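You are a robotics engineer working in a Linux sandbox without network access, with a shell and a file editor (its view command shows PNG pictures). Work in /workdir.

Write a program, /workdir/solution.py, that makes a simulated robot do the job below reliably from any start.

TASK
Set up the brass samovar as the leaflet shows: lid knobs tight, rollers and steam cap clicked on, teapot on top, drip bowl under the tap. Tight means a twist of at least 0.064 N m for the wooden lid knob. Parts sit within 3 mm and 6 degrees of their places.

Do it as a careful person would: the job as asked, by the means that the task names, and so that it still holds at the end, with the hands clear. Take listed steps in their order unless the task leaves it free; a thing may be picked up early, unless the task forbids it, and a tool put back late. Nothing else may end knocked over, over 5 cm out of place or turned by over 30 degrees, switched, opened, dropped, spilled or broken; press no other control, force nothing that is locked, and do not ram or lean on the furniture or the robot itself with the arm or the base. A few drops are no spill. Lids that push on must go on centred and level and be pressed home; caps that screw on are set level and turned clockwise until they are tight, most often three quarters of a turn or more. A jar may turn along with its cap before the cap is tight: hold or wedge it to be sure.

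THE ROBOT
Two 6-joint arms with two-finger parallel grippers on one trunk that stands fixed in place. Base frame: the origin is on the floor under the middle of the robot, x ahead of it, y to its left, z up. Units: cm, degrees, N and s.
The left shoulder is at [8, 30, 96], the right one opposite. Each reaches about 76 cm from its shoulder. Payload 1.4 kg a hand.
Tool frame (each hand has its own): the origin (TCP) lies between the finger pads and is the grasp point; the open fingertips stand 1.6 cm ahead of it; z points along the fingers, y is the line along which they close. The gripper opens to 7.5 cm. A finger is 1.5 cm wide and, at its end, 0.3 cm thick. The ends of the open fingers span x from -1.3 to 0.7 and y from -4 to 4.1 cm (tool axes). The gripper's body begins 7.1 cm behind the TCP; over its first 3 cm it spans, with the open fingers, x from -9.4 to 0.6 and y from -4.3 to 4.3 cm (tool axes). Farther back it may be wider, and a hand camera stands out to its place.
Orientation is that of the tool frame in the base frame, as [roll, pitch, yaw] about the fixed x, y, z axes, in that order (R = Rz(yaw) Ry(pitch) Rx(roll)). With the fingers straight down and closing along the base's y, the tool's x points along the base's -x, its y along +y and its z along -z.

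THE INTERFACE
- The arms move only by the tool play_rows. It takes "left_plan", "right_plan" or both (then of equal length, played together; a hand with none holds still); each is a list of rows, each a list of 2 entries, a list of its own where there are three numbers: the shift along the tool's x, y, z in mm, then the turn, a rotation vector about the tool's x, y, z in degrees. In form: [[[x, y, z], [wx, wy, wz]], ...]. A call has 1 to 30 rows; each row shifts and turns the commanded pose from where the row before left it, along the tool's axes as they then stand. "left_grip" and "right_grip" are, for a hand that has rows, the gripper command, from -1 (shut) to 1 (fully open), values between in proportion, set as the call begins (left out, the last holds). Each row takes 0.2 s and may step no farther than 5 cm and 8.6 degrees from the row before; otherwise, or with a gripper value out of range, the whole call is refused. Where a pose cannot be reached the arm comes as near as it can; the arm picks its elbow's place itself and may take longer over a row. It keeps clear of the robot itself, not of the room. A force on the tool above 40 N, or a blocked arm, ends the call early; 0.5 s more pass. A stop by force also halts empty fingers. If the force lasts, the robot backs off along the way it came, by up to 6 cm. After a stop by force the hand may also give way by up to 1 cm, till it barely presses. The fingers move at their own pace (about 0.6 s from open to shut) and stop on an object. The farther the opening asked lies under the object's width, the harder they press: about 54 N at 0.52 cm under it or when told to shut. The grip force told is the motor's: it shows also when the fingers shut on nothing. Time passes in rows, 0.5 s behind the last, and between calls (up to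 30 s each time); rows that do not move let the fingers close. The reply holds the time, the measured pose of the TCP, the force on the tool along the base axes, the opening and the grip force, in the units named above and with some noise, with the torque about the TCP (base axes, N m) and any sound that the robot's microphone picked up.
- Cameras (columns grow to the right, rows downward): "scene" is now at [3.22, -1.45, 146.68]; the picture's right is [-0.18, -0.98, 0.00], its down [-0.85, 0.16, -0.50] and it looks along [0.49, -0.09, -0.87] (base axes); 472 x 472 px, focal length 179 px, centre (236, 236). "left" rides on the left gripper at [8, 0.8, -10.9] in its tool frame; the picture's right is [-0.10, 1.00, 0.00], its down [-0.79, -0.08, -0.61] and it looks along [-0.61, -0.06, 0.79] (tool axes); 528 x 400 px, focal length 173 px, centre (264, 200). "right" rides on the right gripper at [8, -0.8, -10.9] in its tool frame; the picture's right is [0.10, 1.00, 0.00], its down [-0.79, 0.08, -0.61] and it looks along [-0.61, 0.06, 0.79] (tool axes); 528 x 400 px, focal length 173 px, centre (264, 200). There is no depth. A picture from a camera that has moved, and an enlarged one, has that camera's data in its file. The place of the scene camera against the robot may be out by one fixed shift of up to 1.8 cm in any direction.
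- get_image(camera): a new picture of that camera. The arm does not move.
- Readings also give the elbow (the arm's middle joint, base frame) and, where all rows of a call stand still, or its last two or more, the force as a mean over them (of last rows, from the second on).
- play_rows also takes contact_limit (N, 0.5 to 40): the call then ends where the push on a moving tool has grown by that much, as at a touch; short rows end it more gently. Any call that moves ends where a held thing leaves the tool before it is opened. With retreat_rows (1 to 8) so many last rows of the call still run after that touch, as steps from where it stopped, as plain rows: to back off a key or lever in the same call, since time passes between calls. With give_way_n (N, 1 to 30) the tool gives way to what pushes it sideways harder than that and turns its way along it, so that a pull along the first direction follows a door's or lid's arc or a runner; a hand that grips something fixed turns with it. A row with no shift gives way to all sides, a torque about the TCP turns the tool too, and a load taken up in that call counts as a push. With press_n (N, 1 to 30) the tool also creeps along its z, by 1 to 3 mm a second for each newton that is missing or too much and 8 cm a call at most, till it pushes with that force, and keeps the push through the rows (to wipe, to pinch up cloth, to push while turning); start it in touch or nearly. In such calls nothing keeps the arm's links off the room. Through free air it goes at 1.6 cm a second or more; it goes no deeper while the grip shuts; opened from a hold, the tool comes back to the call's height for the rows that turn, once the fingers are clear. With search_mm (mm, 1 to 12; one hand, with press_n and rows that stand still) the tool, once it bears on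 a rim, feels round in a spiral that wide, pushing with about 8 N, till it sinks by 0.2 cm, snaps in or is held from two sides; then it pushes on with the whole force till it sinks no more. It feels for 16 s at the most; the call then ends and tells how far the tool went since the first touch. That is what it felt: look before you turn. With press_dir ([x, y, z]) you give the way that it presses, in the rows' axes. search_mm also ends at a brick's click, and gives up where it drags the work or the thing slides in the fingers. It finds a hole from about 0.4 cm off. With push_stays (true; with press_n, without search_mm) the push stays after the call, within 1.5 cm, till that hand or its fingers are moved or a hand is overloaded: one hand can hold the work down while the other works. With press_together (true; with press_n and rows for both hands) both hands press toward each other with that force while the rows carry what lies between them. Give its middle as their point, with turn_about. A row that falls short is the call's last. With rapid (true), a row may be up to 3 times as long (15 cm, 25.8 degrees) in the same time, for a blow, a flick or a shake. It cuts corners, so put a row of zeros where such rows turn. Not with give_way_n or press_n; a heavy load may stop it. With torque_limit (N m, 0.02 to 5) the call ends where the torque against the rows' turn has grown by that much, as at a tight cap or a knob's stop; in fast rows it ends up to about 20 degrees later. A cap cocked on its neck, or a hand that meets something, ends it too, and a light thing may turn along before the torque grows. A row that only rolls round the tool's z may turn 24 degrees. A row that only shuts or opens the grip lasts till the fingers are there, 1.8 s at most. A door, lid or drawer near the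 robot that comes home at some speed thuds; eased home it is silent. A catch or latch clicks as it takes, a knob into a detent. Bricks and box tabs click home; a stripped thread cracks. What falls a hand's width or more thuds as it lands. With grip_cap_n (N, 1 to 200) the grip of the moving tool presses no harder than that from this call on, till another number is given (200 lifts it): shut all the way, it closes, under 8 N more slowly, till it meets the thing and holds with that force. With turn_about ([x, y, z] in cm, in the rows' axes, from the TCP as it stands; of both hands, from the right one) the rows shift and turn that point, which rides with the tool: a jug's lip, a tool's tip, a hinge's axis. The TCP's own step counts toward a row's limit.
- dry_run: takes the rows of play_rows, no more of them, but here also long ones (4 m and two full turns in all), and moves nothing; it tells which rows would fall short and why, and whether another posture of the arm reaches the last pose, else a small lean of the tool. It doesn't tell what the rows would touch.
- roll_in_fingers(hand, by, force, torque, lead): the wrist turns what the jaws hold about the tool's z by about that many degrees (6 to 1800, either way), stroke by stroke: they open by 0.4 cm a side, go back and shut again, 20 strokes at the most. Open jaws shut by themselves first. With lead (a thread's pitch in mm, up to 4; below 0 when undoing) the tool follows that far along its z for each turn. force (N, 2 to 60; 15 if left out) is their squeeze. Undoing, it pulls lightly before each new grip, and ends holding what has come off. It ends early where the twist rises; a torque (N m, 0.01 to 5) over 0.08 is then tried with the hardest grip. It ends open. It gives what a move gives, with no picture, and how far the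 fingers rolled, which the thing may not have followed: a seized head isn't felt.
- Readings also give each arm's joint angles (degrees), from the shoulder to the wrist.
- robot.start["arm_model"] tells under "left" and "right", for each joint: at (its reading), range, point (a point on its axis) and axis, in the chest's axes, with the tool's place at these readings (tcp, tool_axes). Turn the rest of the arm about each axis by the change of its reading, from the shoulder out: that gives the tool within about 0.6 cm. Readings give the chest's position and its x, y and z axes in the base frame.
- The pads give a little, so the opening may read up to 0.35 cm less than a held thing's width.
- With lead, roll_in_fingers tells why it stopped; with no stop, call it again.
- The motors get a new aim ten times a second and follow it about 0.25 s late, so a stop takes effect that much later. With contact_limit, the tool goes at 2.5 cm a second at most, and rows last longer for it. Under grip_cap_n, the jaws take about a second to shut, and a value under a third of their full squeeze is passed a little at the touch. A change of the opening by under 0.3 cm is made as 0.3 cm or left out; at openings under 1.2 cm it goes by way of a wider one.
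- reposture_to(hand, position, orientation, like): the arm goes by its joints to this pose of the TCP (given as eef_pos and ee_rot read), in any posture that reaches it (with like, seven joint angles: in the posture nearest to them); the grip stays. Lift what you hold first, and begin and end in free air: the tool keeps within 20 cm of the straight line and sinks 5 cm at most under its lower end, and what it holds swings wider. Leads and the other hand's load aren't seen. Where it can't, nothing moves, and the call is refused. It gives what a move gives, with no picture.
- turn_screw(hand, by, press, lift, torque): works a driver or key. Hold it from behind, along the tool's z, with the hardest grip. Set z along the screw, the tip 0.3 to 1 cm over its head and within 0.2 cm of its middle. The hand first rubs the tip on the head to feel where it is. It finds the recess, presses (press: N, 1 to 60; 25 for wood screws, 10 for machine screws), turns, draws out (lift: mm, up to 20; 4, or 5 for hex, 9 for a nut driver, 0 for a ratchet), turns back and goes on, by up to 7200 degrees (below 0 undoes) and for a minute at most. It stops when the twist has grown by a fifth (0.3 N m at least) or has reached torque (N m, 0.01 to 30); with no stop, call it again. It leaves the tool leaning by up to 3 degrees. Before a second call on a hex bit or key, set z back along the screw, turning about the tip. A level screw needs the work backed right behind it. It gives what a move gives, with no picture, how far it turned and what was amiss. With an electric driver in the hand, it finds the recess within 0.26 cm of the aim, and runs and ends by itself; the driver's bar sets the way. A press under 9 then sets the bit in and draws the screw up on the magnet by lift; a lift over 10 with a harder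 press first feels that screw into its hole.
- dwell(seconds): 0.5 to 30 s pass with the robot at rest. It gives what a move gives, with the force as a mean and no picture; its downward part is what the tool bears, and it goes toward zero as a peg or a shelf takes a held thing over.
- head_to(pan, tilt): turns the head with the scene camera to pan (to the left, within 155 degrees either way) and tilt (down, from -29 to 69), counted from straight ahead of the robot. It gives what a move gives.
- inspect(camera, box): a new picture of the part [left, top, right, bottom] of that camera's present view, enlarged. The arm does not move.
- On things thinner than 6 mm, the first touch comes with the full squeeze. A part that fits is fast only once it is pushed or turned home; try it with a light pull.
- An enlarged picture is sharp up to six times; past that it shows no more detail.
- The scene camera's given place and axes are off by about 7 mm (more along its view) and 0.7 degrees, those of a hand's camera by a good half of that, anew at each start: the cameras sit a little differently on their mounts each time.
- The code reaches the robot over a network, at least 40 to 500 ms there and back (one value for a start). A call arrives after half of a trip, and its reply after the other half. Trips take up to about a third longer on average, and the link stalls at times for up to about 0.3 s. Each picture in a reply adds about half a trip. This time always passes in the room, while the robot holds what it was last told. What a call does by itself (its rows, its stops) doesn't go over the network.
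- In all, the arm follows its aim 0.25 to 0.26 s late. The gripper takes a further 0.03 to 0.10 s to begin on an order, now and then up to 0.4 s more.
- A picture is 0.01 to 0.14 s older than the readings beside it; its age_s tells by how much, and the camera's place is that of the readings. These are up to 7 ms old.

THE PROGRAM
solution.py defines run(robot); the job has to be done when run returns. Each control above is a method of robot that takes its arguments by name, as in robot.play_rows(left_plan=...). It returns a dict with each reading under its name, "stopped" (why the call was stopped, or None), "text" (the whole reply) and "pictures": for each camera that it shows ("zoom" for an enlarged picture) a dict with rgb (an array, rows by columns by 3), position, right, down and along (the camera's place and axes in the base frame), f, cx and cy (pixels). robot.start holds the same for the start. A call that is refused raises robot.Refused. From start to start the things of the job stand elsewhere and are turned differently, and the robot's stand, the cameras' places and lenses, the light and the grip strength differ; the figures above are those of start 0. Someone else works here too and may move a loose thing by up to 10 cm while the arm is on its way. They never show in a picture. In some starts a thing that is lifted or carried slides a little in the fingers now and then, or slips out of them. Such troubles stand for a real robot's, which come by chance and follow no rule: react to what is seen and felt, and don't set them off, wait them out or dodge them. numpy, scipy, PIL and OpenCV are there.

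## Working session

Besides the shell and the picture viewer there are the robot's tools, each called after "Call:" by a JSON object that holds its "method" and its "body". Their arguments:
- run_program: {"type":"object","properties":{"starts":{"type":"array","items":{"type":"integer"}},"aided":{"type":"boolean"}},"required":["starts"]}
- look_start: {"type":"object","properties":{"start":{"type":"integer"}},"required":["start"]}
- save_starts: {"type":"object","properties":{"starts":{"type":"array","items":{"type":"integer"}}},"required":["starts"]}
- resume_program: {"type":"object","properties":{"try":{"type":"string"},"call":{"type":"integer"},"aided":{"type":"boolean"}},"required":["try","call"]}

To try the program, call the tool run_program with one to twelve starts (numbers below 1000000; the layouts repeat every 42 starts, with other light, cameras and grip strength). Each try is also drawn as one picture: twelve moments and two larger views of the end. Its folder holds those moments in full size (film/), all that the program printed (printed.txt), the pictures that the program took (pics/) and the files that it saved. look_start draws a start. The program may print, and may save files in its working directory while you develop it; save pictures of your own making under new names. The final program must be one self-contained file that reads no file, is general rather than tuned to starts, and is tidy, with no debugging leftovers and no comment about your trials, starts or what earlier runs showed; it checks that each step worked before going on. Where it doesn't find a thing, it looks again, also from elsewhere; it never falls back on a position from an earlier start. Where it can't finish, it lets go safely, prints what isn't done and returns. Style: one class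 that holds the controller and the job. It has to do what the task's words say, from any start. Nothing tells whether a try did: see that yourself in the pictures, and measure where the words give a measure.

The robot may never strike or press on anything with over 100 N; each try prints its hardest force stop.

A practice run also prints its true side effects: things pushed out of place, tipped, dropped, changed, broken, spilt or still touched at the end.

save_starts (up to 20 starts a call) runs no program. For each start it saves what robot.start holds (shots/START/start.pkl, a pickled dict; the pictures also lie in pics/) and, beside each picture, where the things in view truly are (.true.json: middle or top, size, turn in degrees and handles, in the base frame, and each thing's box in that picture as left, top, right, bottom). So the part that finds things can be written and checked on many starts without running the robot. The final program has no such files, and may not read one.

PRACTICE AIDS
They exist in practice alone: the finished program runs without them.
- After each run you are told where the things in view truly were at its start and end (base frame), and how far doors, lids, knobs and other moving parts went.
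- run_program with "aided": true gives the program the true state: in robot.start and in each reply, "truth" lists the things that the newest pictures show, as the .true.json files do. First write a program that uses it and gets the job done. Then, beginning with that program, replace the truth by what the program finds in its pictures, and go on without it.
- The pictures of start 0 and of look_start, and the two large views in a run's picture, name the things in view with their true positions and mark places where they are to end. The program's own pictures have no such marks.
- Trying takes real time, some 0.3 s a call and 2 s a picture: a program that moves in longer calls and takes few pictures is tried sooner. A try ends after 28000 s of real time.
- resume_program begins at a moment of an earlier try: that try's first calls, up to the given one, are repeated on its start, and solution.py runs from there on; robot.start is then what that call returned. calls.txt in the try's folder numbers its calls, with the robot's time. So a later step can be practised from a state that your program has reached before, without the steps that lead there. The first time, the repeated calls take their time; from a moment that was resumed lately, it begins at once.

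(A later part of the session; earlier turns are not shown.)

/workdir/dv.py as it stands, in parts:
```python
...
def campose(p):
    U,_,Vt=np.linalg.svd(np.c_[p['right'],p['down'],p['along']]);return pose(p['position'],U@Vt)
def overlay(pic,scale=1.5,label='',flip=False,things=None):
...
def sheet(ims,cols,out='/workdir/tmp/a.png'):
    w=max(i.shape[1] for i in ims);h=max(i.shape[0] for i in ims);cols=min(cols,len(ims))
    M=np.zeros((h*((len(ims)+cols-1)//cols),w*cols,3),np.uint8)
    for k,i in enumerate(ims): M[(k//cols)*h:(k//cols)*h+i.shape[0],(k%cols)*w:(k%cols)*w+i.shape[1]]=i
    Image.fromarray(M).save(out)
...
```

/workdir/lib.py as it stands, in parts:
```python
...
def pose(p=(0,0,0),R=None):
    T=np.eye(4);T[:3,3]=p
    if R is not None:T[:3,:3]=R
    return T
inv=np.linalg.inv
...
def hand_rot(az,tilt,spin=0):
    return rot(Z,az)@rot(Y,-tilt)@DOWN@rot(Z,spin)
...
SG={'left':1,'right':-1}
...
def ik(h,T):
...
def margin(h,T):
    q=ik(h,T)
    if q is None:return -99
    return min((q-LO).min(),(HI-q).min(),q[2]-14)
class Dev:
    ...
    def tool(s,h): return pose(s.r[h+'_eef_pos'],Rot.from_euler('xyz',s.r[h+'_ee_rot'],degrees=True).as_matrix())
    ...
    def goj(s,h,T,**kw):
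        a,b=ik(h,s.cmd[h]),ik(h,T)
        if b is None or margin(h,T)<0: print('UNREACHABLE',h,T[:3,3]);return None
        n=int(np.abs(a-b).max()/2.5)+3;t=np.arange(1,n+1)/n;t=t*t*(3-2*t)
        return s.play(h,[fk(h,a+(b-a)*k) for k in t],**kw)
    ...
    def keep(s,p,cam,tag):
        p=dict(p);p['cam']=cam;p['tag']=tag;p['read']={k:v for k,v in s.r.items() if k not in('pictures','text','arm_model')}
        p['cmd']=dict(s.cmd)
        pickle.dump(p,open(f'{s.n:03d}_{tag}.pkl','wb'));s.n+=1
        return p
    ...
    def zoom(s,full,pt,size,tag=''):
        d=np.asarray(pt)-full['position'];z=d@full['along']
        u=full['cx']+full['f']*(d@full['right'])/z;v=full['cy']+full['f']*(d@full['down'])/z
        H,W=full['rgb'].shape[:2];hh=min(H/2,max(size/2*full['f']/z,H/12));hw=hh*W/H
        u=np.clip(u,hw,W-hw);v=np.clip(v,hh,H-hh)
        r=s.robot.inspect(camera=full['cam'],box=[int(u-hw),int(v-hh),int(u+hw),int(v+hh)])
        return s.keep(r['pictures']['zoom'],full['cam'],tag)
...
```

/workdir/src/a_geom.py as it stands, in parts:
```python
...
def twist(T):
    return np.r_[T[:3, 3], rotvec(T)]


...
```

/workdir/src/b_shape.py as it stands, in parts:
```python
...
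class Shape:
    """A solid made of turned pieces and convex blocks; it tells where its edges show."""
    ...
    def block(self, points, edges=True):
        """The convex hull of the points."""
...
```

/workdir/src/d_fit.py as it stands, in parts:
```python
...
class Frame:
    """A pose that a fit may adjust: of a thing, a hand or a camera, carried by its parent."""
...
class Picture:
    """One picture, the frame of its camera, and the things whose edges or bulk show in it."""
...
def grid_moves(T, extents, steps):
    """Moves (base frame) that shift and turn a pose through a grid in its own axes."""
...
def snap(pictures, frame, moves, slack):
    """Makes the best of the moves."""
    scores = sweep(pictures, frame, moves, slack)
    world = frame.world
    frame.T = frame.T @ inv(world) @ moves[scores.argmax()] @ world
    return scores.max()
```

View /workdir/tmp/a.png

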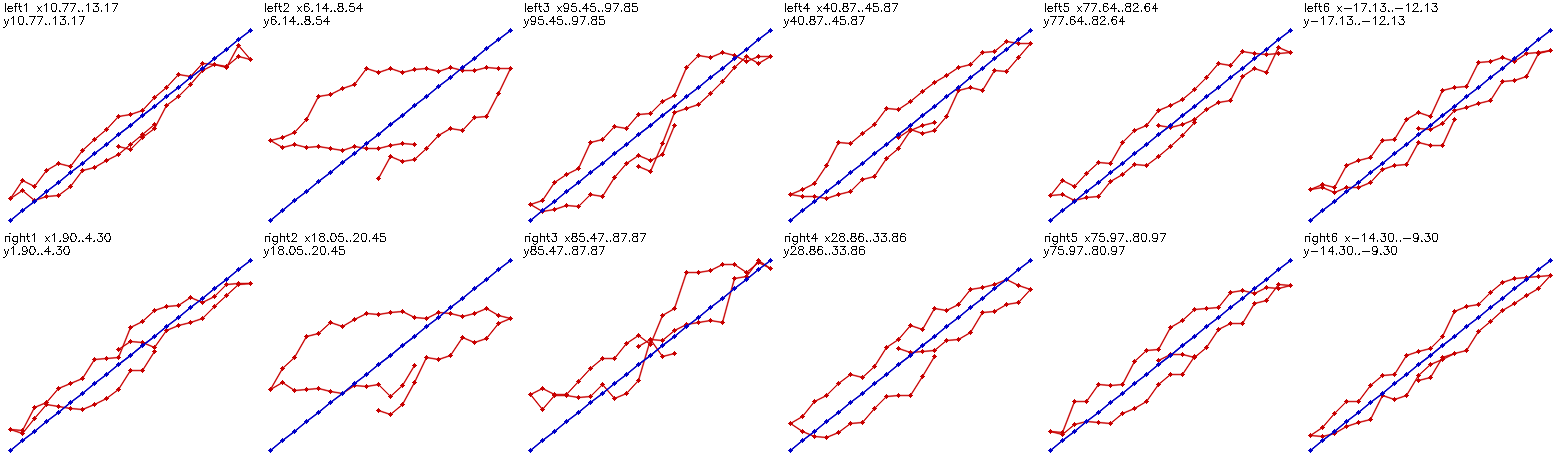

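View /workdir/tmp/b.png

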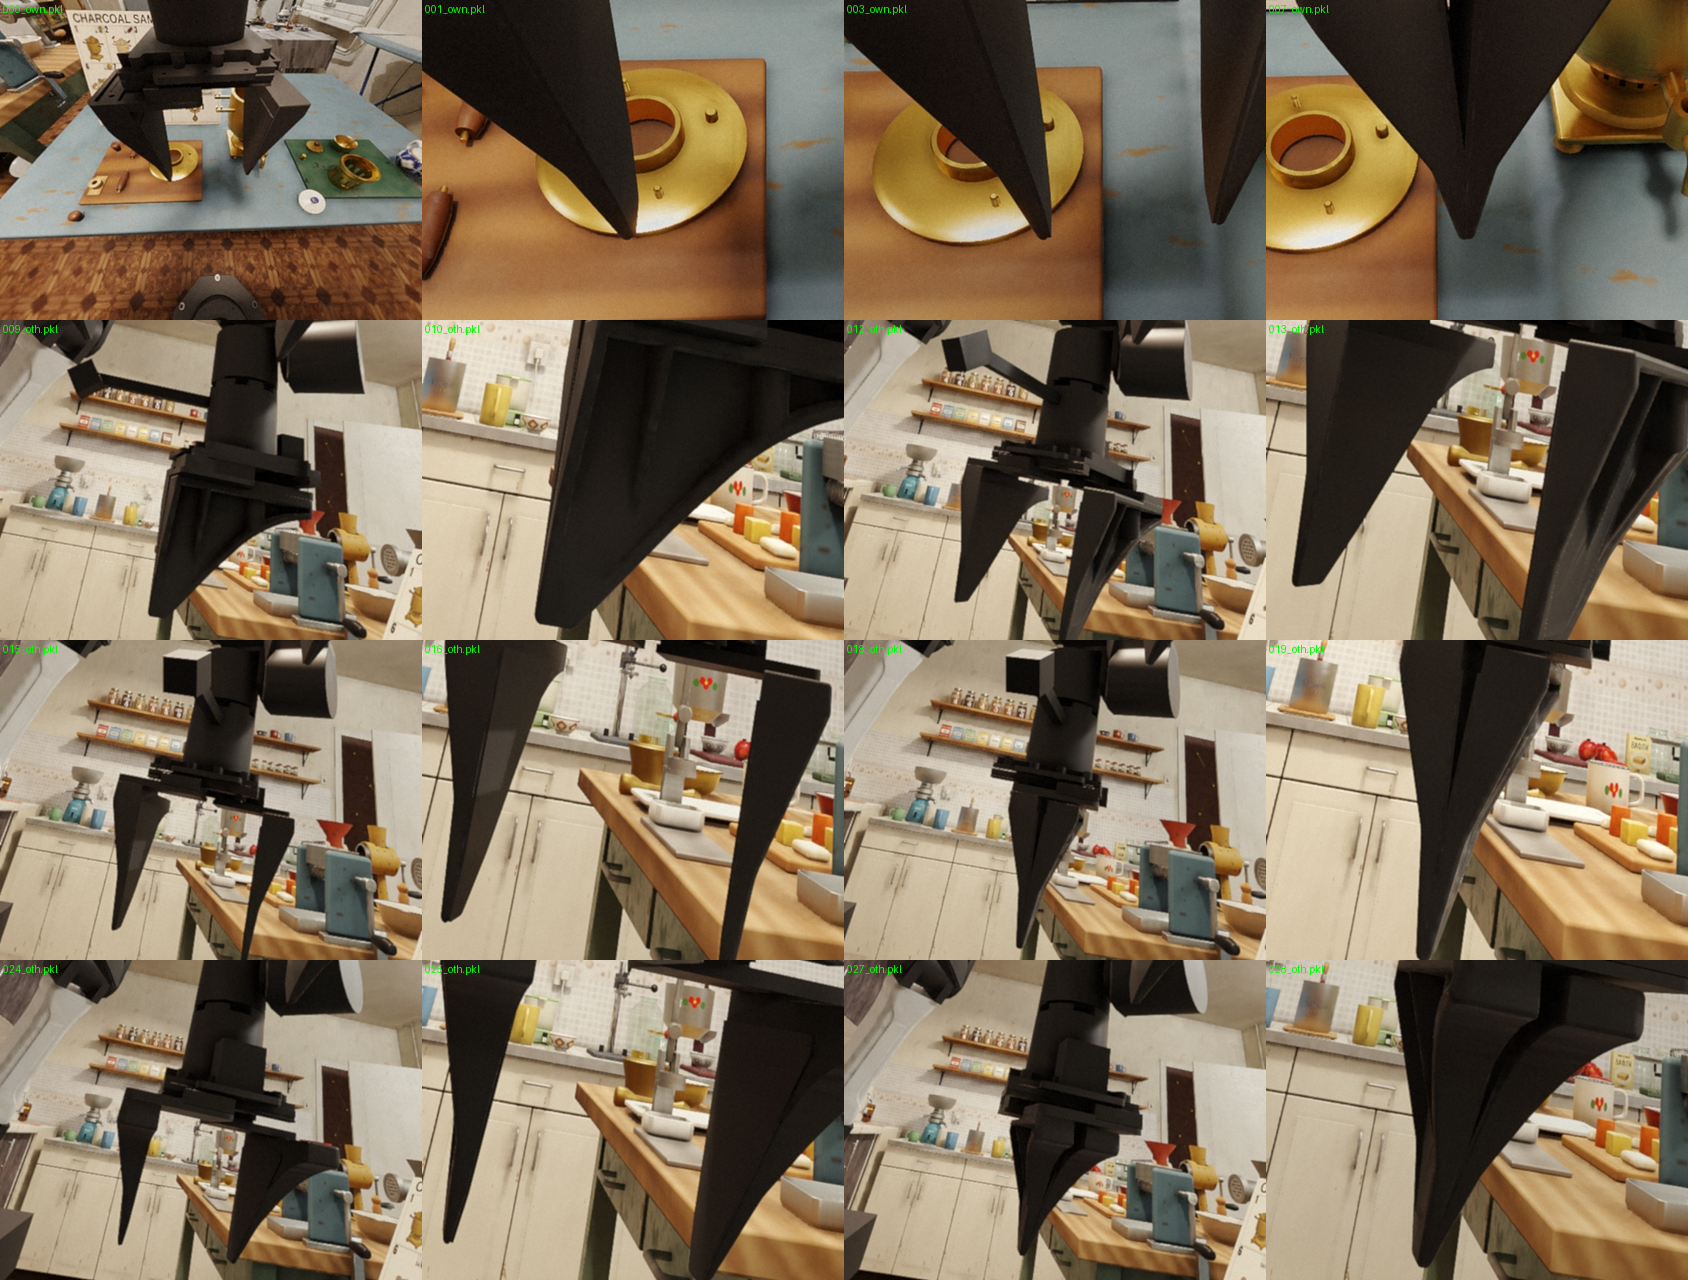

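```bash
cd /workdir; python3 - <<'EOF'
from dv import *
import lib
from lib import ik,fk
L=pickle.load(open('runs/007_start0/fric.pk','rb'))
for h in ('right',):
    R=[l for l in L if l[0]==h];p0=R[0][3][:3,3]
    for l in R[::1]:
        q=ik(h,l[3]);print((l[1]-R[0][1])[1:4],(q-R[0][1])[1:4],(l[1]-l[2]),l[3][:3,3]-p0,l[4])
p=pickle.load(open('runs/007_start0/000_own.pkl','rb'));print(p['position'],p['right'],p['along'],p['f'],p['read']['left_eef_pos'],p['read']['left_ee_rot'],p['read']['left_elbow'],p.keys())
EOF
```

```text
[0. 0. 0.] [-0.58  0.23  0.41] [-0.22  0.63 -0.25 -0.39 -0.08  0.45] [0. 0. 0.] [-3.1, -0.1, -1.0]
[0.12 0.12 0.25] [-0.63  0.32  0.33] [-0.1   0.75 -0.23 -0.04  0.07  0.6 ] [-0.01  0.04 -0.01] [-0.9, -0.3, 0.7]
[0.24 0.24 0.5 ] [-0.5   0.3   0.33] [-0.08  0.77 -0.11  0.21  0.22  0.25] [-0.01  0.08 -0.1 ] [-0.7, -1.2, 0.8]
[0.36 0.36 0.75] [-0.23  0.43  0.36] [ 0.14  0.59 -0.09  0.46  0.57  0.5 ] [-0.05  0.04 -0.41] [-0.6, -0.2, 0.6]
[0.48 0.48 1.  ] [0.09 0.5  0.64] [0.06 0.31 0.13 0.21 0.52 0.65] [-0.17  0.15 -0.79] [-2.4, -0.6, -0.2]
[0.6  0.6  1.25] [0.06 0.53 0.65] [0.08 0.53 0.15 0.56 0.27 0.4 ] [-0.18  0.11 -0.8 ] [0.0, -0.3, 0.0]
[0.72 0.72 1.5 ] [0.12 0.55 0.84] [0.2  0.55 0.27 0.61 0.52 0.45] [-0.26  0.11 -0.91] [-0.6, -0.4, 0.6]
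[0.84 0.84 1.75] [0.34 0.53 1.36] [0.22 0.57 0.19 0.46 0.67 0.3 ] [-0.44  0.16 -1.19] [-2.0, -0.4, -0.6]
[0.96 0.96 2.  ] [0.28 1.08 1.38] [ 0.24  0.69 -0.19  0.61  0.42  0.45] [-0.66  0.14 -1.52] [-2.3, -1.3, -1.1]
[1.08 1.08 2.25] [0.33 1.11 1.59] [ 0.26  0.71 -0.07  0.66  0.57  0.4 ] [-0.76  0.24 -1.63] [2.8, -0.6, 2.2]
[1.2 1.2 2.5] [0.52 1.31 1.64] [ 0.18  0.63 -0.05  0.81  0.42  0.55] [-0.85  0.25 -1.93] [-3.3, -1.0, -1.5]
[1.32 1.32 2.75] [0.59 1.21 1.97] [ 0.3   0.75 -0.03  0.86  0.67  0.4 ] [-0.94  0.28 -1.99] [-0.7, -0.2, 0.6]
[1.2 1.2 2.5] [0.62 1.29 2.07] [ 0.18  0.63 -0.15  0.41  0.52  0.25] [-1.01  0.29 -2.09] [-0.8, 0.2, 0.2]
[1.08 1.08 2.25] [0.7  1.16 2.23] [ 0.06  0.41 -0.17  0.16  0.17 -0.  ] [-1.01  0.28 -2.1 ] [-1.2, -0.5, -0.5]
[0.96 0.96 2.  ] [0.64 1.26 2.11] [ 0.14  0.29 -0.29 -0.19  0.02 -0.25] [-1.    0.19 -2.09] [-1.6, 0.9, -0.4]
[0.84 0.84 1.75] [0.61 1.26 2.03] [ 0.02  0.17 -0.41 -0.34 -0.13 -0.4 ] [-0.96  0.1  -2.05] [-2.2, -0.2, -0.2]
[0.72 0.72 1.5 ] [0.65 1.19 1.98] [-0.2   0.05 -0.53 -0.39 -0.48 -0.45] [-0.91  0.15 -2.02] [-1.6, 0.5, -0.7]
[0.6  0.6  1.25] [0.65 1.16 1.57] [-0.12  0.03 -0.55 -0.34 -0.23 -0.3 ] [-0.75  0.17 -1.91] [0.4, 0.2, -0.5]
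[0.48 0.48 1.  ] [0.59 1.17 1.43] [-0.24 -0.19 -0.57 -0.49 -0.48 -0.55] [-0.7   0.16 -1.83] [-2.0, 0.2, -0.8]
[0.36 0.36 0.75] [0.6  0.71 1.47] [-0.36 -0.21 -0.39 -0.74 -0.73 -0.6 ] [-0.53  0.13 -1.55] [1.5, -0.2, -0.3]
[0.24 0.24 0.5 ] [0.67 0.62 0.93] [-0.28 -0.43 -0.41 -0.39 -0.58 -0.15] [-0.28  0.07 -1.43] [-2.4, 0.7, -2.1]
[0.12 0.12 0.25] [0.66 0.26 1.03] [-0.4  -0.55 -0.23 -0.64 -0.73 -0.2 ] [-0.17  0.04 -1.2 ] [-1.7, 0.0, -1.2]
[0. 0. 0.] [0.63 0.37 0.66] [-0.12 -0.67 -0.35 -0.69 -0.38 -0.35] [-0.07 -0.11 -1.15] [-1.0, 1.0, -0.3]
[-0.12 -0.12 -0.25] [0.64 0.27 0.45] [-0.24 -0.69 -0.47 -0.64 -0.63 -0.5 ] [ 0.05 -0.12 -1.04] [0.1, -0.1, -1.1]
[-0.24 -0.24 -0.5 ] [ 0.56  0.08 -0.05] [-0.36 -0.81 -0.39 -0.39 -0.68 -0.25] [ 0.3  -0.07 -0.73] [1.7, 0.9, 0.1]
[-0.36 -0.36 -0.75] [ 0.48  0.07 -0.35] [-0.18 -0.83 -0.41 -0.44 -0.33 -0.5 ] [ 0.4  -0.11 -0.57] [1.9, 0.2, -0.6]
[-0.48 -0.48 -1.  ] [ 0.54 -0.05 -0.27] [-0.3  -0.95 -0.43 -0.69 -0.48 -0.45] [ 0.43 -0.16 -0.55] [-1.9, 1.0, -2.3]
[-0.6  -0.6  -1.25] [ 0.39 -0.21 -0.5 ] [-0.32 -0.97 -0.35 -0.74 -0.73 -0.3 ] [ 0.58 -0.26 -0.27] [0.4, -0.1, -0.8]
[-0.72 -0.72 -1.5 ] [ 0.36 -0.38 -0.83] [-0.24 -0.99 -0.47 -0.59 -0.58 -0.55] [ 0.75 -0.27 -0.04] [0.7, -0.2, -0.7]
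[-0.84 -0.84 -1.75] [ 0.09 -0.38 -0.98] [-0.36 -0.91 -0.49 -0.64 -0.83 -0.5 ] [ 0.8  -0.35  0.22] [-0.8, -0.1, -0.7]
[-0.96 -0.96 -2.  ] [-0.05 -0.31 -1.36] [-0.18 -0.93 -0.61 -0.69 -0.18 -0.35] [ 0.89 -0.39  0.4 ] [-0.5, 0.6, -0.4]
[-1.08 -1.08 -2.25] [-0.31 -0.38 -1.56] [-0.3  -0.75 -0.63 -0.74 -0.43 -0.4 ] [ 0.97 -0.39  0.72] [0.9, 0.0, -1.2]
[-0.96 -0.96 -2.  ] [-0.23 -0.57 -1.75] [-0.08 -0.63 -0.51 -0.19 -0.18 -0.15] [ 1.11 -0.41  0.83] [-1.5, 0.8, -1.6]
[-0.84 -0.84 -1.75] [-0.33 -0.39 -1.89] [-0.16 -0.51 -0.39  0.16 -0.03  0.1 ] [ 1.08 -0.31  0.82] [1.4, 0.1, 0.0]
[-0.72 -0.72 -1.5 ] [-0.31 -0.39 -1.93] [-0.14 -0.39 -0.27  0.41  0.02  0.15] [ 1.08 -0.18  0.81] [0.4, -0.6, 0.5]
[-0.6  -0.6  -1.25] [-0.31 -0.42 -1.79] [-0.02 -0.27 -0.15  0.56  0.27  0.3 ] [ 1.04 -0.18  0.79] [1.7, -0.7, -0.2]
[-0.48 -0.48 -1.  ] [-0.34 -0.4  -1.56] [ 0.1  -0.15 -0.03  0.51  0.52  0.45] [ 0.95 -0.19  0.75] [3.3, 0.4, 1.1]
[-0.36 -0.36 -0.75] [-0.37 -0.25 -1.53] [ 0.22 -0.03 -0.01  0.66  0.57  0.1 ] [ 0.88 -0.24  0.65] [-1.1, 0.2, -0.5]
[-0.24 -0.24 -0.5 ] [-0.27 -0.44 -1.16] [0.24 0.09 0.11 0.71 0.62 0.35] [ 0.83 -0.23  0.6 ] [1.0, 0.1, 0.8]
[-0.12 -0.12 -0.25] [-0.28 -0.36 -0.84] [0.36 0.11 0.23 0.56 0.77 0.6 ] [ 0.69 -0.22  0.48] [0.1, -0.9, 1.1]
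[0. 0. 0.] [-0.26 -0.2  -0.8 ] [0.28 0.33 0.15 0.81 0.42 0.25] [ 0.62 -0.21  0.33] [0.4, -0.2, 1.2]
[0.12 0.12 0.25] [-0.4   0.32 -0.82] [ 0.2   0.45 -0.03  0.96  0.57  0.3 ] [ 0.41 -0.07  0.09] [0.8, -0.5, 1.2]
[0.24 0.24 0.5 ] [-0.27  0.1  -0.32] [0.32 0.47 0.09 0.91 0.72 0.35] [ 0.32 -0.06  0.01] [-0.4, -0.3, 0.7]
[0.36 0.36 0.75] [-0.01  0.14  0.21] [0.24 0.39 0.21 0.46 0.57 0.5 ] [ 0.13  0.   -0.37] [-0.7, -0.3, 0.3]
[ 25.86   5.1  106.18] [ 0.1   0.99 -0.01] [ 0.61 -0.07 -0.79] 173.4 [33.93, 4.12, 95.28] [-179.1, 0.1, 179.8] [18.51, 20.09, 118.41] dict_keys(['position', 'right', 'down', 'along', 'f', 'cx', 'cy', 'age_s', 'rgb', 'cam', 'tag', 'read', 'cmd'])
```

```bash
cd /workdir; rm -f tmp/a.png; cat > g1.py <<'EOF'
from cal import *
import lib
from scipy.spatial.transform import Rotation as Rot
def rd(p,h): return pose(p['read'][h+'_eef_pos'],Rot.from_euler('xyz',p['read'][h+'_ee_rot'],degrees=True).as_matrix())
P=[pickle.load(open(f,'rb')) for f in sorted(glob.glob('runs/007_start0/0*.pkl'))]
ZS=[1.6,-.5,-2.7,-4.5,-5.8]
def finger(p,side):
    s=Shape(.21);S=p[:25].reshape(5,5)
    for a,b in zip(S,S[1:]):
        s.block([(x,side*y,c[0]) for c in (a,b) for x in c[1:3] for y in c[3:5]])
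    c=s.creases;s.creases=c[(abs(c[:,5])>.1)|(c[:,2]>S[0,0]-.01)]
    return s
p0=np.array([[1.6,-.3,.45,0,.3],[-.5,-1.4,.55,0,.55],[-2.7,-2.9,.6,0,1.2],[-4.5,-4.5,.6,.22,1.7],[-5.8,-6.3,.6,.4,2.1]]).ravel()
if __name__=='__main__':
    np.set_printoptions(precision=4);print(P[0]['position'],P[0]['along'],inv(rd(P[0],'left'))@campose(P[0]));np.set_printoptions(precision=2)
    ims=[]
    for i in (9,12,18,24,1,3):
        p=P[i];M=rd(p,'left');w=p['read']['left_grip_width'];hand=Frame(M)
        fs=[Frame(pose((0,s*w/2,0)),finger(p0,s),hand) for s in(-1,1)]
        pic=Picture(p,Frame(campose(p)),fs)
        if i>7: print(snap([pic],hand,grid_moves(M,[3,3,3,0,0,0],[.2,.2,.2,1,1,1]),.15),twist(inv(M)@hand.T))
        ims.append(overlay(pic,1,str(i),True))
    sheet(ims,3)
EOF
python3 g1.py
```

```text
[ 25.86   5.1  106.18] [ 0.6109 -0.0733 -0.7883] [[ -0.097   -0.7866  -0.6098   8.0543]
 [  0.9953  -0.0771  -0.0588   0.7803]
 [ -0.0008  -0.6127   0.7903 -10.9277]
 [  0.       0.       0.       1.    ]]
0.49383920050980795 [ 0.6  3.   3.   0.  -0.  -0. ]
0.3225422129618298 [ 2.  -0.8  0.8 -0.   0.   0. ]
0.33642686679539796 [-1.2  0.8  0.8  0.  -0.   0. ]
0.3153912168263075 [-0.2 -0.8  0.4 -0.   0.  -0. ]
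```

View /workdir/tmp/a.png

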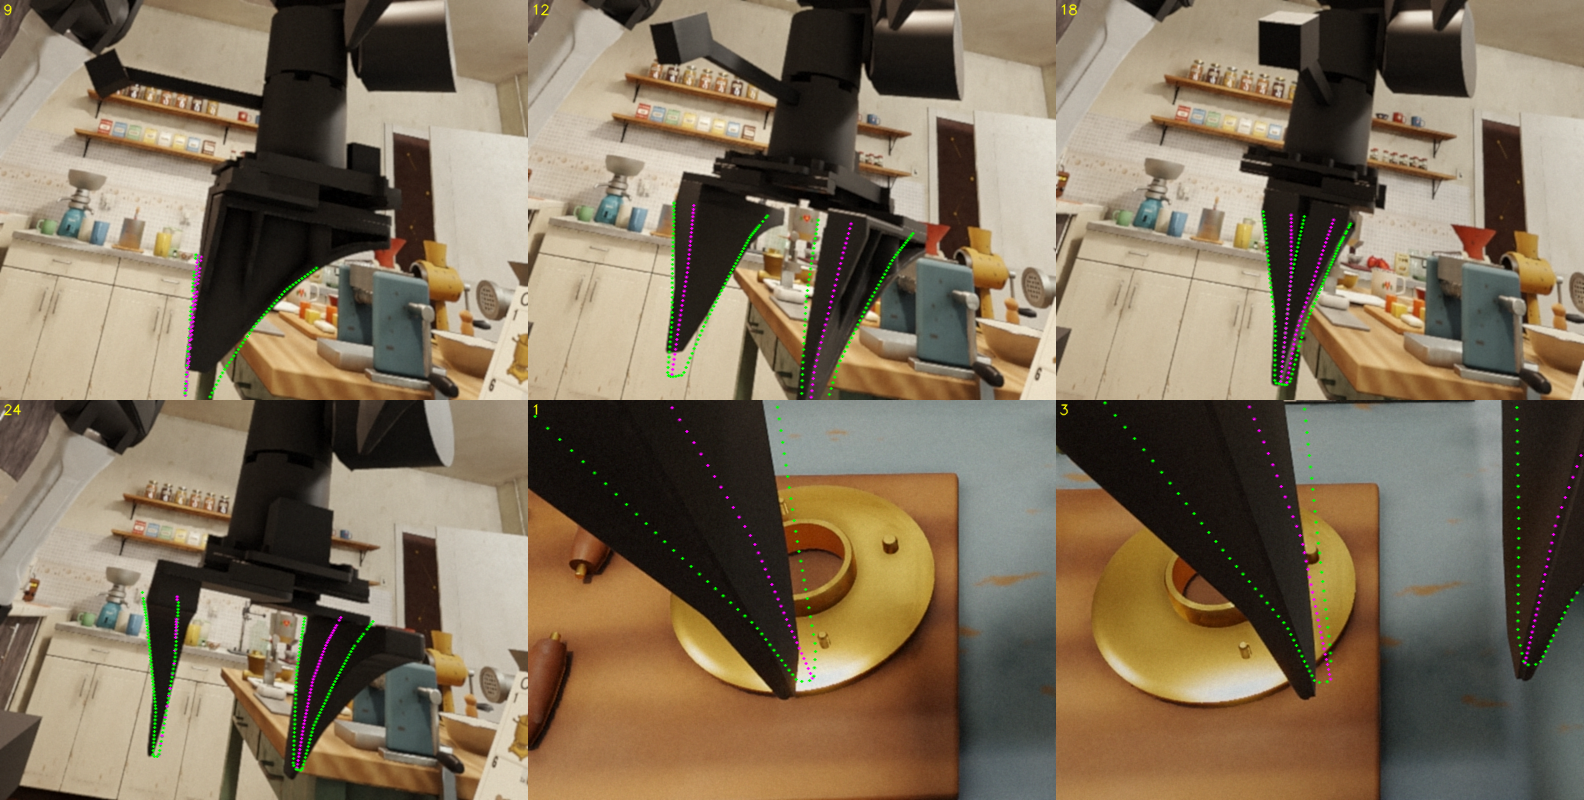

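```bash
cd /workdir
cat > solution.py <<'EOF'
import sys; sys.path.insert(0,'/workdir')
from views import *
def run(robot):
    d=Dev(robot)
    for h in SG:
        f=d.keep(robot.start['pictures'][h],h,'s'+h)
    for h,s in SG.items():
        d.goj(h,pose((25,44*s,104),hand_rot(20*s,20)),grip=1)
    d.r=robot.head_to(pan=0,tilt=56)
    f=d.pic('scene','full')
    P=np.array([(x,y,z) for x in (18,72) for y in(-64,54) for z in(74,80)]+[(66,-5,96)])-f['position']
    u=f['cx']+f['f']*(P@f['right'])/(P@f['along']);v=f['cy']+f['f']*(P@f['down'])/(P@f['along'])
    print(u.min(),u.max(),v.min(),v.max(),f['f'],f['position'])
    for b in range(int(v.min()),int(v.max()),78):
        for a in range(max(0,int(u.min())),int(u.max()),78):
            if a+78<=472: d.keep(robot.inspect(camera='scene',box=[a,b,a+78,b+78])['pictures']['zoom'],'scene','tile')
    for h,s in SG.items():
        for k,(p,az,t,g) in enumerate((((30,26*s,104),-15*s,8,1),((30,14*s,98),-20*s,22,0))):
            d.goj(h,pose(p,hand_rot(az,t)),grip=g);f=d.pic(h,f'{h}{k}');d.zoom(f,(d.tool(h)@[0,0,0,1])[:3],11,f'{h}{k}f')
        d.goj(h,pose((25,44*s,104),hand_rot(20*s,20)),grip=1)
EOF
python3 - <<'EOF'
from lib import *
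for h,s in SG.items():
    for p,az,t,g in (((30,26*s,104),-15*s,8,1),((30,14*s,98),-20*s,22,0),((25,44*s,104),20*s,20,0)): print(margin(h,pose(p,hand_rot(az,t))))
EOF
```

```text
5.888549981114792
33.66885625463078
15.786822482413072
5.888549981114792
33.66885625463078
15.786822482413072
```

Call:
{"method": "run_program", "body": {"starts": [0,1,4,7,11,18,19,3]}}

```text
start 0: the program ran to its end; ended at 47 s after 28 calls; force stops 0; side effects: none; picture: runs/008_start0/film.png
truly, at the start (base frame, cm): brass charcoal samovar middle [53.0, -8.0, 84.3], turned -90.0 degrees; brass ring lid middle [50.0, 13.3, 76.2], turned 20.0 degrees; brass tap key middle [62.8, 25.3, 77.0], turned -145.0 degrees; flue cap middle [53.9, -28.4, 76.2], turned 178.0 degrees; brass crown middle [42.7, -30.0, 78.0], turned 178.0 degrees; little blue teapot middle [46.1, -52.2, 77.5], turned -25.0 degrees; little teapot lid middle [37.2, -19.4, 75.9], turned -63.0 degrees; brass drip bowl middle [53.6, -36.2, 76.5], turned 178.0 degrees; wooden lid knob middle [54.7, 30.2, 76.2], turned 116.0 degrees; wooden handle roller middle [43.7, 24.7, 75.8], turned 90.0 degrees; wooden lid knob middle [35.8, 32.0, 75.2], turned -167.0 degrees; wooden handle roller middle [53.5, 24.7, 75.8], turned 90.0 degrees; small steam cap middle [50.0, -23.1, 75.7], turned 178.0 degrees; striped cutting board middle [48.5, 19.5, 75.3], turned 0.0 degrees; dark green enamel board middle [47.9, -34.8, 74.5], turned 178.0 degrees
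truly, at the end (base frame, cm): brass charcoal samovar middle [53.0, -8.0, 84.3], turned -90.0 degrees; brass ring lid middle [50.0, 13.3, 76.2], turned 20.0 degrees; brass tap key middle [62.8, 25.3, 77.0], turned -145.0 degrees; flue cap middle [53.9, -28.4, 76.2], turned 178.0 degrees; brass crown middle [42.7, -30.0, 78.0], turned 178.0 degrees; little blue teapot middle [46.1, -52.2, 77.5], turned -25.0 degrees; little teapot lid middle [37.2, -19.4, 75.9], turned -63.0 degrees; brass drip bowl middle [53.6, -36.2, 76.5], turned 178.0 degrees; wooden lid knob middle [54.7, 30.2, 76.2], turned 116.0 degrees; wooden handle roller middle [43.7, 24.7, 75.8], turned 90.0 degrees; wooden lid knob middle [35.8, 32.0, 75.2], turned -167.0 degrees; wooden handle roller middle [53.5, 24.7, 75.8], turned 90.0 degrees; small steam cap middle [50.0, -23.1, 75.7], turned 178.0 degrees; dark green enamel board middle [47.9, -34.8, 74.5], turned 178.0 degrees; striped cutting board middle [48.5, 19.5, 75.3], turned 0.0 degrees
84.21014245110203 416.1631471408602 183.04178911781858 312.4908906341579 179.0 [  3.96   0.01 147.26]

start 1: the program ran to its end; ended at 57 s after 30 calls; force stops 0; side effects: none; picture: runs/008_start1/film.png
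truly, at the start (base frame, cm): brass charcoal samovar middle [51.8, -13.5, 84.3], turned -85.0 degrees; brass ring lid middle [49.2, 8.1, 76.2], turned 19.0 degrees; brass tap key middle [41.3, 30.1, 77.0], turned 11.0 degrees; flue cap middle [56.0, -30.3, 76.2], turned -52.0 degrees; brass crown middle [43.5, -38.9, 78.0], turned 180.0 degrees; little blue teapot middle [49.2, -53.7, 78.5], turned -7.0 degrees; little teapot lid middle [35.7, -15.2, 75.4], turned -11.0 degrees; brass drip bowl middle [57.1, -43.6, 76.5], turned -16.0 degrees; wooden lid knob middle [51.3, 31.6, 75.2], turned 145.0 degrees; wooden handle roller middle [43.0, 19.6, 75.8], turned 89.0 degrees; wooden lid knob middle [46.8, 26.8, 76.2], turned -56.0 degrees; wooden handle roller middle [52.8, 19.5, 75.8], turned 89.0 degrees; small steam cap middle [50.3, -28.7, 75.7], turned 180.0 degrees; striped cutting board middle [47.8, 14.3, 75.3], turned -1.0 degrees; dark green enamel board middle [48.5, -40.5, 74.5], turned 180.0 degrees
truly, at the end (base frame, cm): brass charcoal samovar middle [51.8, -13.5, 84.3], turned -85.0 degrees; brass ring lid middle [49.2, 8.1, 76.2], turned 19.0 degrees; brass tap key middle [41.3, 30.1, 77.0], turned 11.0 degrees; flue cap middle [56.0, -30.3, 76.2], turned -52.0 degrees; brass crown middle [43.5, -38.9, 78.0], turned 180.0 degrees; little blue teapot middle [49.2, -53.7, 78.5], turned -7.0 degrees; little teapot lid middle [35.7, -15.2, 75.4], turned -11.0 degrees; brass drip bowl middle [57.1, -43.6, 76.5], turned -16.0 degrees; wooden lid knob middle [51.3, 31.6, 75.2], turned 145.0 degrees; wooden handle roller middle [43.0, 19.6, 75.8], turned 89.0 degrees; wooden lid knob middle [46.8, 26.8, 76.2], turned -56.0 degrees; wooden handle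 roller middle [52.8, 19.5, 75.8], turned 89.0 degrees; small steam cap middle [50.3, -28.7, 75.7], turned 180.0 degrees; dark green enamel board middle [48.5, -40.5, 74.5], turned 180.0 degrees
68.21142291676082 435.0868578751631 177.22513046471624 320.28463132620675 197.9 [  3.95   0.01 147.25]

start 4: the program ran to its end; ended at 52 s after 35 calls; force stops 0; side effects: none; picture: runs/008_start4/film.png
truly, at the start (base frame, cm): brass charcoal samovar middle [41.2, -12.3, 84.3], turned -91.0 degrees; brass ring lid middle [40.0, 8.3, 76.2], turned 20.0 degrees; brass tap key middle [48.0, 33.7, 77.0], turned -170.0 degrees; flue cap middle [45.7, -28.1, 76.2], turned -137.0 degrees; brass crown middle [35.2, -39.7, 78.0], turned -79.0 degrees; little blue teapot middle [39.0, -58.2, 77.5], turned -1.0 degrees; little teapot lid middle [50.2, -46.2, 75.9], turned -179.0 degrees; brass drip bowl middle [47.2, -36.9, 76.5], turned -117.0 degrees; wooden lid knob middle [30.1, 33.2, 75.0], turned 58.0 degrees; wooden handle roller middle [33.7, 19.7, 75.8], turned 90.0 degrees; wooden lid knob middle [50.2, 28.2, 75.0], turned 96.0 degrees; wooden handle roller middle [43.5, 19.7, 75.8], turned 90.0 degrees; small steam cap middle [40.3, -28.7, 75.7], turned 180.0 degrees; dark green enamel board middle [38.5, -40.5, 74.5], turned 180.0 degrees; striped cutting board middle [38.5, 14.5, 75.3], turned 0.0 degrees; samovar leaflet middle [69.2, 21.1, 87.3], turned -97.0 degrees
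truly, at the end (base frame, cm): brass charcoal samovar middle [41.2, -12.3, 84.3], turned -91.0 degrees; brass ring lid middle [40.0, 8.3, 76.2], turned 20.0 degrees; brass tap key middle [48.0, 33.7, 77.0], turned -170.0 degrees; flue cap middle [45.7, -28.1, 76.2], turned -137.0 degrees; brass crown middle [35.2, -39.7, 78.0], turned -79.0 degrees; little blue teapot middle [39.0, -58.2, 77.5], turned -1.0 degrees; little teapot lid middle [50.2, -46.2, 75.9], turned -179.0 degrees; brass drip bowl middle [47.2, -36.9, 76.5], turned -117.0 degrees; wooden lid knob middle [30.1, 33.2, 75.0], turned 58.0 degrees; wooden handle roller middle [33.7, 19.7, 75.8], turned 90.0 degrees; wooden lid knob middle [50.2, 28.2, 75.0], turned 96.0 degrees; wooden handle roller middle [43.5, 19.7, 75.8], turned 90.0 degrees; small steam cap middle [40.3, -28.7, 75.7], turned 180.0 degrees; dark green enamel board middle [38.5, -40.5, 74.5], turned 180.0 degrees; striped cutting board middle [38.5, 14.5, 75.3], turned 0.0 degrees
31.24471857096634 478.26075248559283 164.61503722509383 339.00707613142765 241.1 [  3.96  -0.01 147.26]

start 7: the program ran to its end; ended at 43 s after 30 calls; force stops 0; side effects: none; picture: runs/008_start7/film.png
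truly, at the start (base frame, cm): brass charcoal samovar middle [38.3, -13.5, 84.3], turned -86.0 degrees; brass ring lid middle [35.0, 7.5, 76.2], turned 18.0 degrees; brass tap key middle [41.9, 30.6, 74.7], turned 173.0 degrees; flue cap middle [40.0, -30.2, 76.2], turned -81.0 degrees; brass crown middle [30.3, -41.3, 78.0], turned 114.0 degrees; little blue teapot middle [36.2, -58.9, 77.5], turned -57.0 degrees; little teapot lid middle [20.6, -18.5, 75.4], turned -169.0 degrees; brass drip bowl middle [39.2, -41.7, 76.5], turned -177.0 degrees; wooden lid knob middle [42.1, 34.7, 75.2], turned -73.0 degrees; wooden handle roller middle [29.0, 19.1, 75.8], turned 88.0 degrees; wooden lid knob middle [33.2, 32.3, 75.2], turned -53.0 degrees; wooden handle roller middle [38.8, 18.8, 75.8], turned 88.0 degrees; small steam cap middle [33.0, -32.6, 75.7], turned 91.0 degrees; dark green enamel board middle [33.4, -40.8, 74.5], turned -177.0 degrees; striped cutting board middle [33.7, 13.7, 75.3], turned -2.0 degrees; samovar leaflet middle [62.1, 23.4, 87.3], turned -76.0 degrees
truly, at the end (base frame, cm): brass charcoal samovar middle [38.3, -13.5, 84.3], turned -86.0 degrees; brass ring lid middle [35.0, 7.5, 76.2], turned 18.0 degrees; brass tap key middle [41.9, 30.6, 74.7], turned 173.0 degrees; flue cap middle [40.0, -30.2, 76.2], turned -81.0 degrees; brass crown middle [30.3, -41.3, 78.0], turned 114.0 degrees; little blue teapot middle [36.2, -58.9, 77.5], turned -57.0 degrees; little teapot lid middle [20.6, -18.5, 75.4], turned -169.0 degrees; brass drip bowl middle [39.2, -41.7, 76.5], turned -177.0 degrees; wooden lid knob middle [42.1, 34.7, 75.2], turned -73.0 degrees; wooden handle roller middle [29.0, 19.1, 75.8], turned 88.0 degrees; wooden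 lid knob middle [33.2, 32.3, 75.2], turned -53.0 degrees; wooden handle roller middle [38.8, 18.8, 75.8], turned 88.0 degrees; small steam cap middle [33.0, -32.6, 75.7], turned 91.0 degrees; dark green enamel board middle [33.4, -40.8, 74.5], turned -177.0 degrees; noodle machine crank middle [62.4, 59.4, 92.7], turned to 0.0 degrees (shut 0.0, open 360.0); striped cutting board middle [33.7, 13.7, 75.3], turned -2.0 degrees
truly, parts that move: noodle machine crank turns from 0 (shut) to 360 (open) degrees: 0 at the start, 0 to 0 on the way, 0 at the end
57.90956401328779 447.0208983781748 173.74129488786073 325.39067972079476 209.9 [  3.95  -0.   147.26]

start 11: the program ran to its end; ended at 49 s after 29 calls; force stops 0; side effects: none; picture: runs/008_start11/film.png
truly, at the start (base frame, cm): brass charcoal samovar middle [59.3, -2.9, 84.3], turned -87.0 degrees; brass ring lid middle [55.0, 18.3, 76.2], turned 20.0 degrees; brass tap key middle [41.5, 39.9, 74.7], turned 96.0 degrees; flue cap middle [59.3, -23.9, 76.2], turned 180.0 degrees; brass crown middle [47.9, -33.3, 78.0], turned 70.0 degrees; little blue teapot middle [53.6, -48.0, 77.9], turned 3.0 degrees; little teapot lid middle [42.7, -6.2, 75.4], turned 48.0 degrees; brass drip bowl middle [59.3, -31.7, 76.5], turned 180.0 degrees; wooden lid knob middle [39.2, 42.4, 75.2], turned -141.0 degrees; wooden handle roller middle [48.7, 29.7, 75.8], turned 90.0 degrees; wooden lid knob middle [65.1, 34.3, 75.1], turned -90.0 degrees; wooden handle roller middle [58.5, 29.7, 75.8], turned 90.0 degrees; striped cutting board middle [53.5, 24.5, 75.3], turned 0.0 degrees; dark green enamel board middle [53.5, -30.5, 74.5], turned 180.0 degrees
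truly, at the end (base frame, cm): brass charcoal samovar middle [59.3, -2.9, 84.3], turned -87.0 degrees; brass ring lid middle [55.0, 18.3, 76.2], turned 20.0 degrees; brass tap key middle [41.5, 39.9, 74.7], turned 96.0 degrees; flue cap middle [59.3, -23.9, 76.2], turned 180.0 degrees; brass crown middle [47.9, -33.3, 78.0], turned 70.0 degrees; little blue teapot middle [53.6, -48.0, 77.9], turned 3.0 degrees; little teapot lid middle [42.7, -6.2, 75.4], turned 48.0 degrees; brass drip bowl middle [59.3, -31.7, 76.5], turned 180.0 degrees; wooden lid knob middle [39.2, 42.4, 75.2], turned -141.0 degrees; wooden handle roller middle [48.7, 29.7, 75.8], turned 90.0 degrees; wooden lid knob middle [65.1, 34.3, 75.1], turned -90.0 degrees; wooden handle roller middle [58.5, 29.7, 75.8], turned 90.0 degrees; small steam cap middle [55.3, -18.7, 75.7], turned 180.0 degrees; dark green enamel board middle [53.5, -30.5, 74.5], turned 180.0 degrees; striped cutting board middle [53.5, 24.5, 75.3], turned 0.0 degrees
85.05956322943689 414.8506103052215 183.86008340584408 312.31386916702536 177.7 [  3.98   0.   147.27]

start 18: the program ran to its end; ended at 50 s after 30 calls; force stops 0; side effects: none; picture: runs/008_start18/film.png
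truly, at the start (base frame, cm): brass charcoal samovar middle [49.9, -2.9, 84.3], turned -89.0 degrees; brass ring lid middle [45.0, 18.3, 76.2], turned 20.0 degrees; brass tap key middle [30.5, 38.2, 74.7], turned -132.0 degrees; flue cap middle [49.8, -23.1, 76.2], turned 178.0 degrees; brass crown middle [38.8, -27.7, 78.0], turned 178.0 degrees; little blue teapot middle [43.8, -47.8, 77.5], turned 152.0 degrees; little teapot lid middle [33.5, -12.0, 75.4], turned 106.0 degrees; brass drip bowl middle [49.4, -30.9, 76.5], turned 178.0 degrees; wooden lid knob middle [58.3, 34.7, 75.2], turned 92.0 degrees; wooden handle roller middle [38.7, 29.7, 75.8], turned 90.0 degrees; wooden lid knob middle [55.3, 34.8, 75.0], turned 78.0 degrees; wooden handle roller middle [48.5, 29.7, 75.8], turned 90.0 degrees; small steam cap middle [46.0, -17.8, 75.7], turned 178.0 degrees; striped cutting board middle [43.5, 24.5, 75.3], turned 0.0 degrees; dark green enamel board middle [43.7, -29.5, 74.5], turned 178.0 degrees
truly, at the end (base frame, cm): brass charcoal samovar middle [49.9, -2.9, 84.3], turned -89.0 degrees; brass ring lid middle [45.0, 18.3, 76.2], turned 20.0 degrees; brass tap key middle [30.5, 38.2, 74.7], turned -132.0 degrees; flue cap middle [49.8, -23.1, 76.2], turned 178.0 degrees; brass crown middle [38.8, -27.7, 78.0], turned 178.0 degrees; little blue teapot middle [43.8, -47.8, 77.5], turned 152.0 degrees; little teapot lid middle [33.5, -12.0, 75.4], turned 106.0 degrees; brass drip bowl middle [49.4, -30.9, 76.5], turned 178.0 degrees; wooden lid knob middle [58.3, 34.7, 75.2], turned 92.0 degrees; wooden handle roller middle [38.7, 29.7, 75.8], turned 90.0 degrees; wooden lid knob middle [55.3, 34.8, 75.0], turned 78.0 degrees; wooden handle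 roller middle [48.5, 29.7, 75.8], turned 90.0 degrees; small steam cap middle [46.0, -17.8, 75.7], turned 178.0 degrees; dark green enamel board middle [43.7, -29.5, 74.5], turned 178.0 degrees; striped cutting board middle [43.5, 24.5, 75.3], turned 0.0 degrees
64.40129970307916 438.8692099755442 176.81037475191917 322.9059499899429 201.8 [  3.98  -0.01 147.28]

start 19: the program ran to its end; ended at 47 s after 35 calls; force stops 0; side effects: none; picture: runs/008_start19/film.png
truly, at the start (base frame, cm): brass charcoal samovar middle [53.5, 1.1, 84.3], turned -91.0 degrees; brass ring lid middle [50.0, 23.3, 76.2], turned 20.0 degrees; brass tap key middle [35.3, 39.4, 77.0], turned -68.0 degrees; flue cap middle [54.3, -18.9, 76.2], turned 180.0 degrees; brass crown middle [43.5, -23.9, 78.0], turned 180.0 degrees; little blue teapot middle [46.4, -39.3, 78.5], turned -154.0 degrees; little teapot lid middle [37.1, -7.5, 75.4], turned -169.0 degrees; brass drip bowl middle [54.3, -26.7, 76.5], turned 180.0 degrees; wooden lid knob middle [60.5, 40.6, 75.0], turned -95.0 degrees; wooden handle roller middle [43.7, 34.7, 75.8], turned 90.0 degrees; wooden lid knob middle [48.4, 41.8, 76.2], turned 41.0 degrees; wooden handle roller middle [53.5, 34.7, 75.8], turned 90.0 degrees; small steam cap middle [50.3, -13.7, 75.7], turned 180.0 degrees; striped cutting board middle [48.5, 29.5, 75.3], turned 0.0 degrees; dark green enamel board middle [48.5, -25.5, 74.5], turned 180.0 degrees
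truly, at the end (base frame, cm): brass charcoal samovar middle [53.5, 1.1, 84.3], turned -91.0 degrees; brass ring lid middle [50.0, 23.3, 76.2], turned 20.0 degrees; brass tap key middle [35.3, 39.4, 77.0], turned -68.0 degrees; flue cap middle [54.3, -18.9, 76.2], turned 180.0 degrees; brass crown middle [43.5, -23.9, 78.0], turned 180.0 degrees; little blue teapot middle [46.4, -39.3, 78.5], turned -154.0 degrees; little teapot lid middle [37.1, -7.5, 75.4], turned -169.0 degrees; brass drip bowl middle [54.3, -26.7, 76.5], turned 180.0 degrees; wooden lid knob middle [60.5, 40.6, 75.0], turned -95.0 degrees; wooden handle roller middle [43.7, 34.7, 75.8], turned 90.0 degrees; wooden lid knob middle [48.4, 41.8, 76.2], turned 41.0 degrees; wooden handle roller middle [53.5, 34.7, 75.8], turned 90.0 degrees; small steam cap middle [50.3, -13.7, 75.7], turned 180.0 degrees; striped cutting board middle [48.5, 29.5, 75.3], turned 0.0 degrees; dark green enamel board middle [48.5, -25.5, 74.5], turned 180.0 degrees
29.984538656206865 480.26157288107584 163.8571290162062 339.3530049192397 242.9 [  3.95   0.01 147.25]

start 3: the program ran to its end; ended at 62 s after 31 calls; force stops 0; side effects: none; picture: runs/008_start3/film.png
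truly, at the start (base frame, cm): brass charcoal samovar middle [38.4, 0.5, 84.3], turned -91.0 degrees; brass ring lid middle [35.0, 23.3, 76.2], turned 20.0 degrees; brass tap key middle [24.0, 46.4, 77.0], turned 18.0 degrees; flue cap middle [38.4, -18.7, 76.2], turned -179.0 degrees; brass crown middle [27.8, -24.0, 78.0], turned -179.0 degrees; little blue teapot middle [29.5, -41.3, 78.2], turned 157.0 degrees; little teapot lid middle [24.2, -16.4, 76.4], turned -173.0 degrees; brass drip bowl middle [37.1, -25.3, 76.5], turned -87.0 degrees; wooden lid knob middle [31.4, 41.7, 76.2], turned -123.0 degrees; wooden handle roller middle [28.7, 34.7, 75.8], turned 90.0 degrees; wooden lid knob middle [36.3, 47.8, 75.2], turned -71.0 degrees; wooden handle roller middle [38.5, 34.7, 75.8], turned 90.0 degrees; small steam cap middle [36.9, -14.0, 75.7], turned -53.0 degrees; dark green enamel board middle [32.8, -25.5, 74.5], turned -179.0 degrees; striped cutting board middle [33.5, 29.5, 75.3], turned 0.0 degrees
truly, at the end (base frame, cm): brass charcoal samovar middle [38.4, 0.5, 84.3], turned -91.0 degrees; brass ring lid middle [35.0, 23.3, 76.2], turned 20.0 degrees; brass tap key middle [24.0, 46.4, 77.0], turned 18.0 degrees; flue cap middle [38.4, -18.7, 76.2], turned -179.0 degrees; brass crown middle [27.8, -24.0, 78.0], turned -179.0 degrees; little blue teapot middle [29.5, -41.3, 78.2], turned 157.0 degrees; little teapot lid middle [24.2, -16.4, 76.4], turned -173.0 degrees; brass drip bowl middle [37.1, -25.3, 76.5], turned -87.0 degrees; wooden lid knob middle [31.4, 41.7, 76.2], turned -123.0 degrees; wooden handle roller middle [28.7, 34.7, 75.8], turned 90.0 degrees; wooden lid knob middle [36.3, 47.8, 75.2], turned -71.0 degrees; wooden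 handle roller middle [38.5, 34.7, 75.8], turned 90.0 degrees; small steam cap middle [36.9, -14.0, 75.7], turned -53.0 degrees; striped cutting board middle [33.5, 29.5, 75.3], turned 0.0 degrees; dark green enamel board middle [32.8, -25.5, 74.5], turned -179.0 degrees; samovar leaflet middle [60.0, 38.9, 87.3], turned -83.0 degrees
58.55158257001324 445.8929654812898 174.17940580365251 325.30779476055505 208.9 [  3.96  -0.01 147.26]
```

```bash
cd /workdir; rm -f tmp/a.png; cat >> dv.py <<'EOF'
def loadrun(d):
    G={}
    for f in sorted(glob.glob(d+'/0*.pkl')):
        p=pickle.load(open(f,'rb'));G.setdefault(p['tag'],[]).append(p)
    return G
def mosaic(tiles):
    cx,cy=max(t['cx'] for t in tiles),max(t['cy'] for t in tiles)
    o=[(int(round(cx-t['cx'])),int(round(cy-t['cy']))) for t in tiles];h,w=tiles[0]['rgb'].shape[:2]
    im=np.zeros((max(b for a,b in o)+h,max(a for a,b in o)+w,3),np.uint8)
    for (a,b),t in zip(o,tiles): im[b:b+h,a:a+w]=t['rgb']
    return dict(tiles[0],rgb=im,cx=cx,cy=cy)
EOF
python3 - <<'EOF'
from dv import *
ims=[]
for s in (0,1,4,7,11,18,19,3):
    G=loadrun(f'runs/008_start{s}');m=mosaic(G['tile'])
    if s==0: print([(t['cx'],t['cy'],t['f']) for t in G['tile']][:4],G['full'][0]['position'],G['full'][0]['along'],G['tile'][3]['along'])
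    ims.append(cv2.resize(m['rgb'],None,fx=900/m['rgb'].shape[1],fy=900/m['rgb'].shape[1],interpolation=cv2.INTER_AREA)[:380])
sheet(ims,2)
EOF
```

```text
[(919.8, 320.7, 1083.2), (447.8, 320.7, 1083.2), (-24.2, 320.7, 1083.2), (-496.2, 320.7, 1083.2)] [  3.96   0.01 147.26] [ 0.56  0.   -0.83] [ 0.56  0.   -0.83]
```

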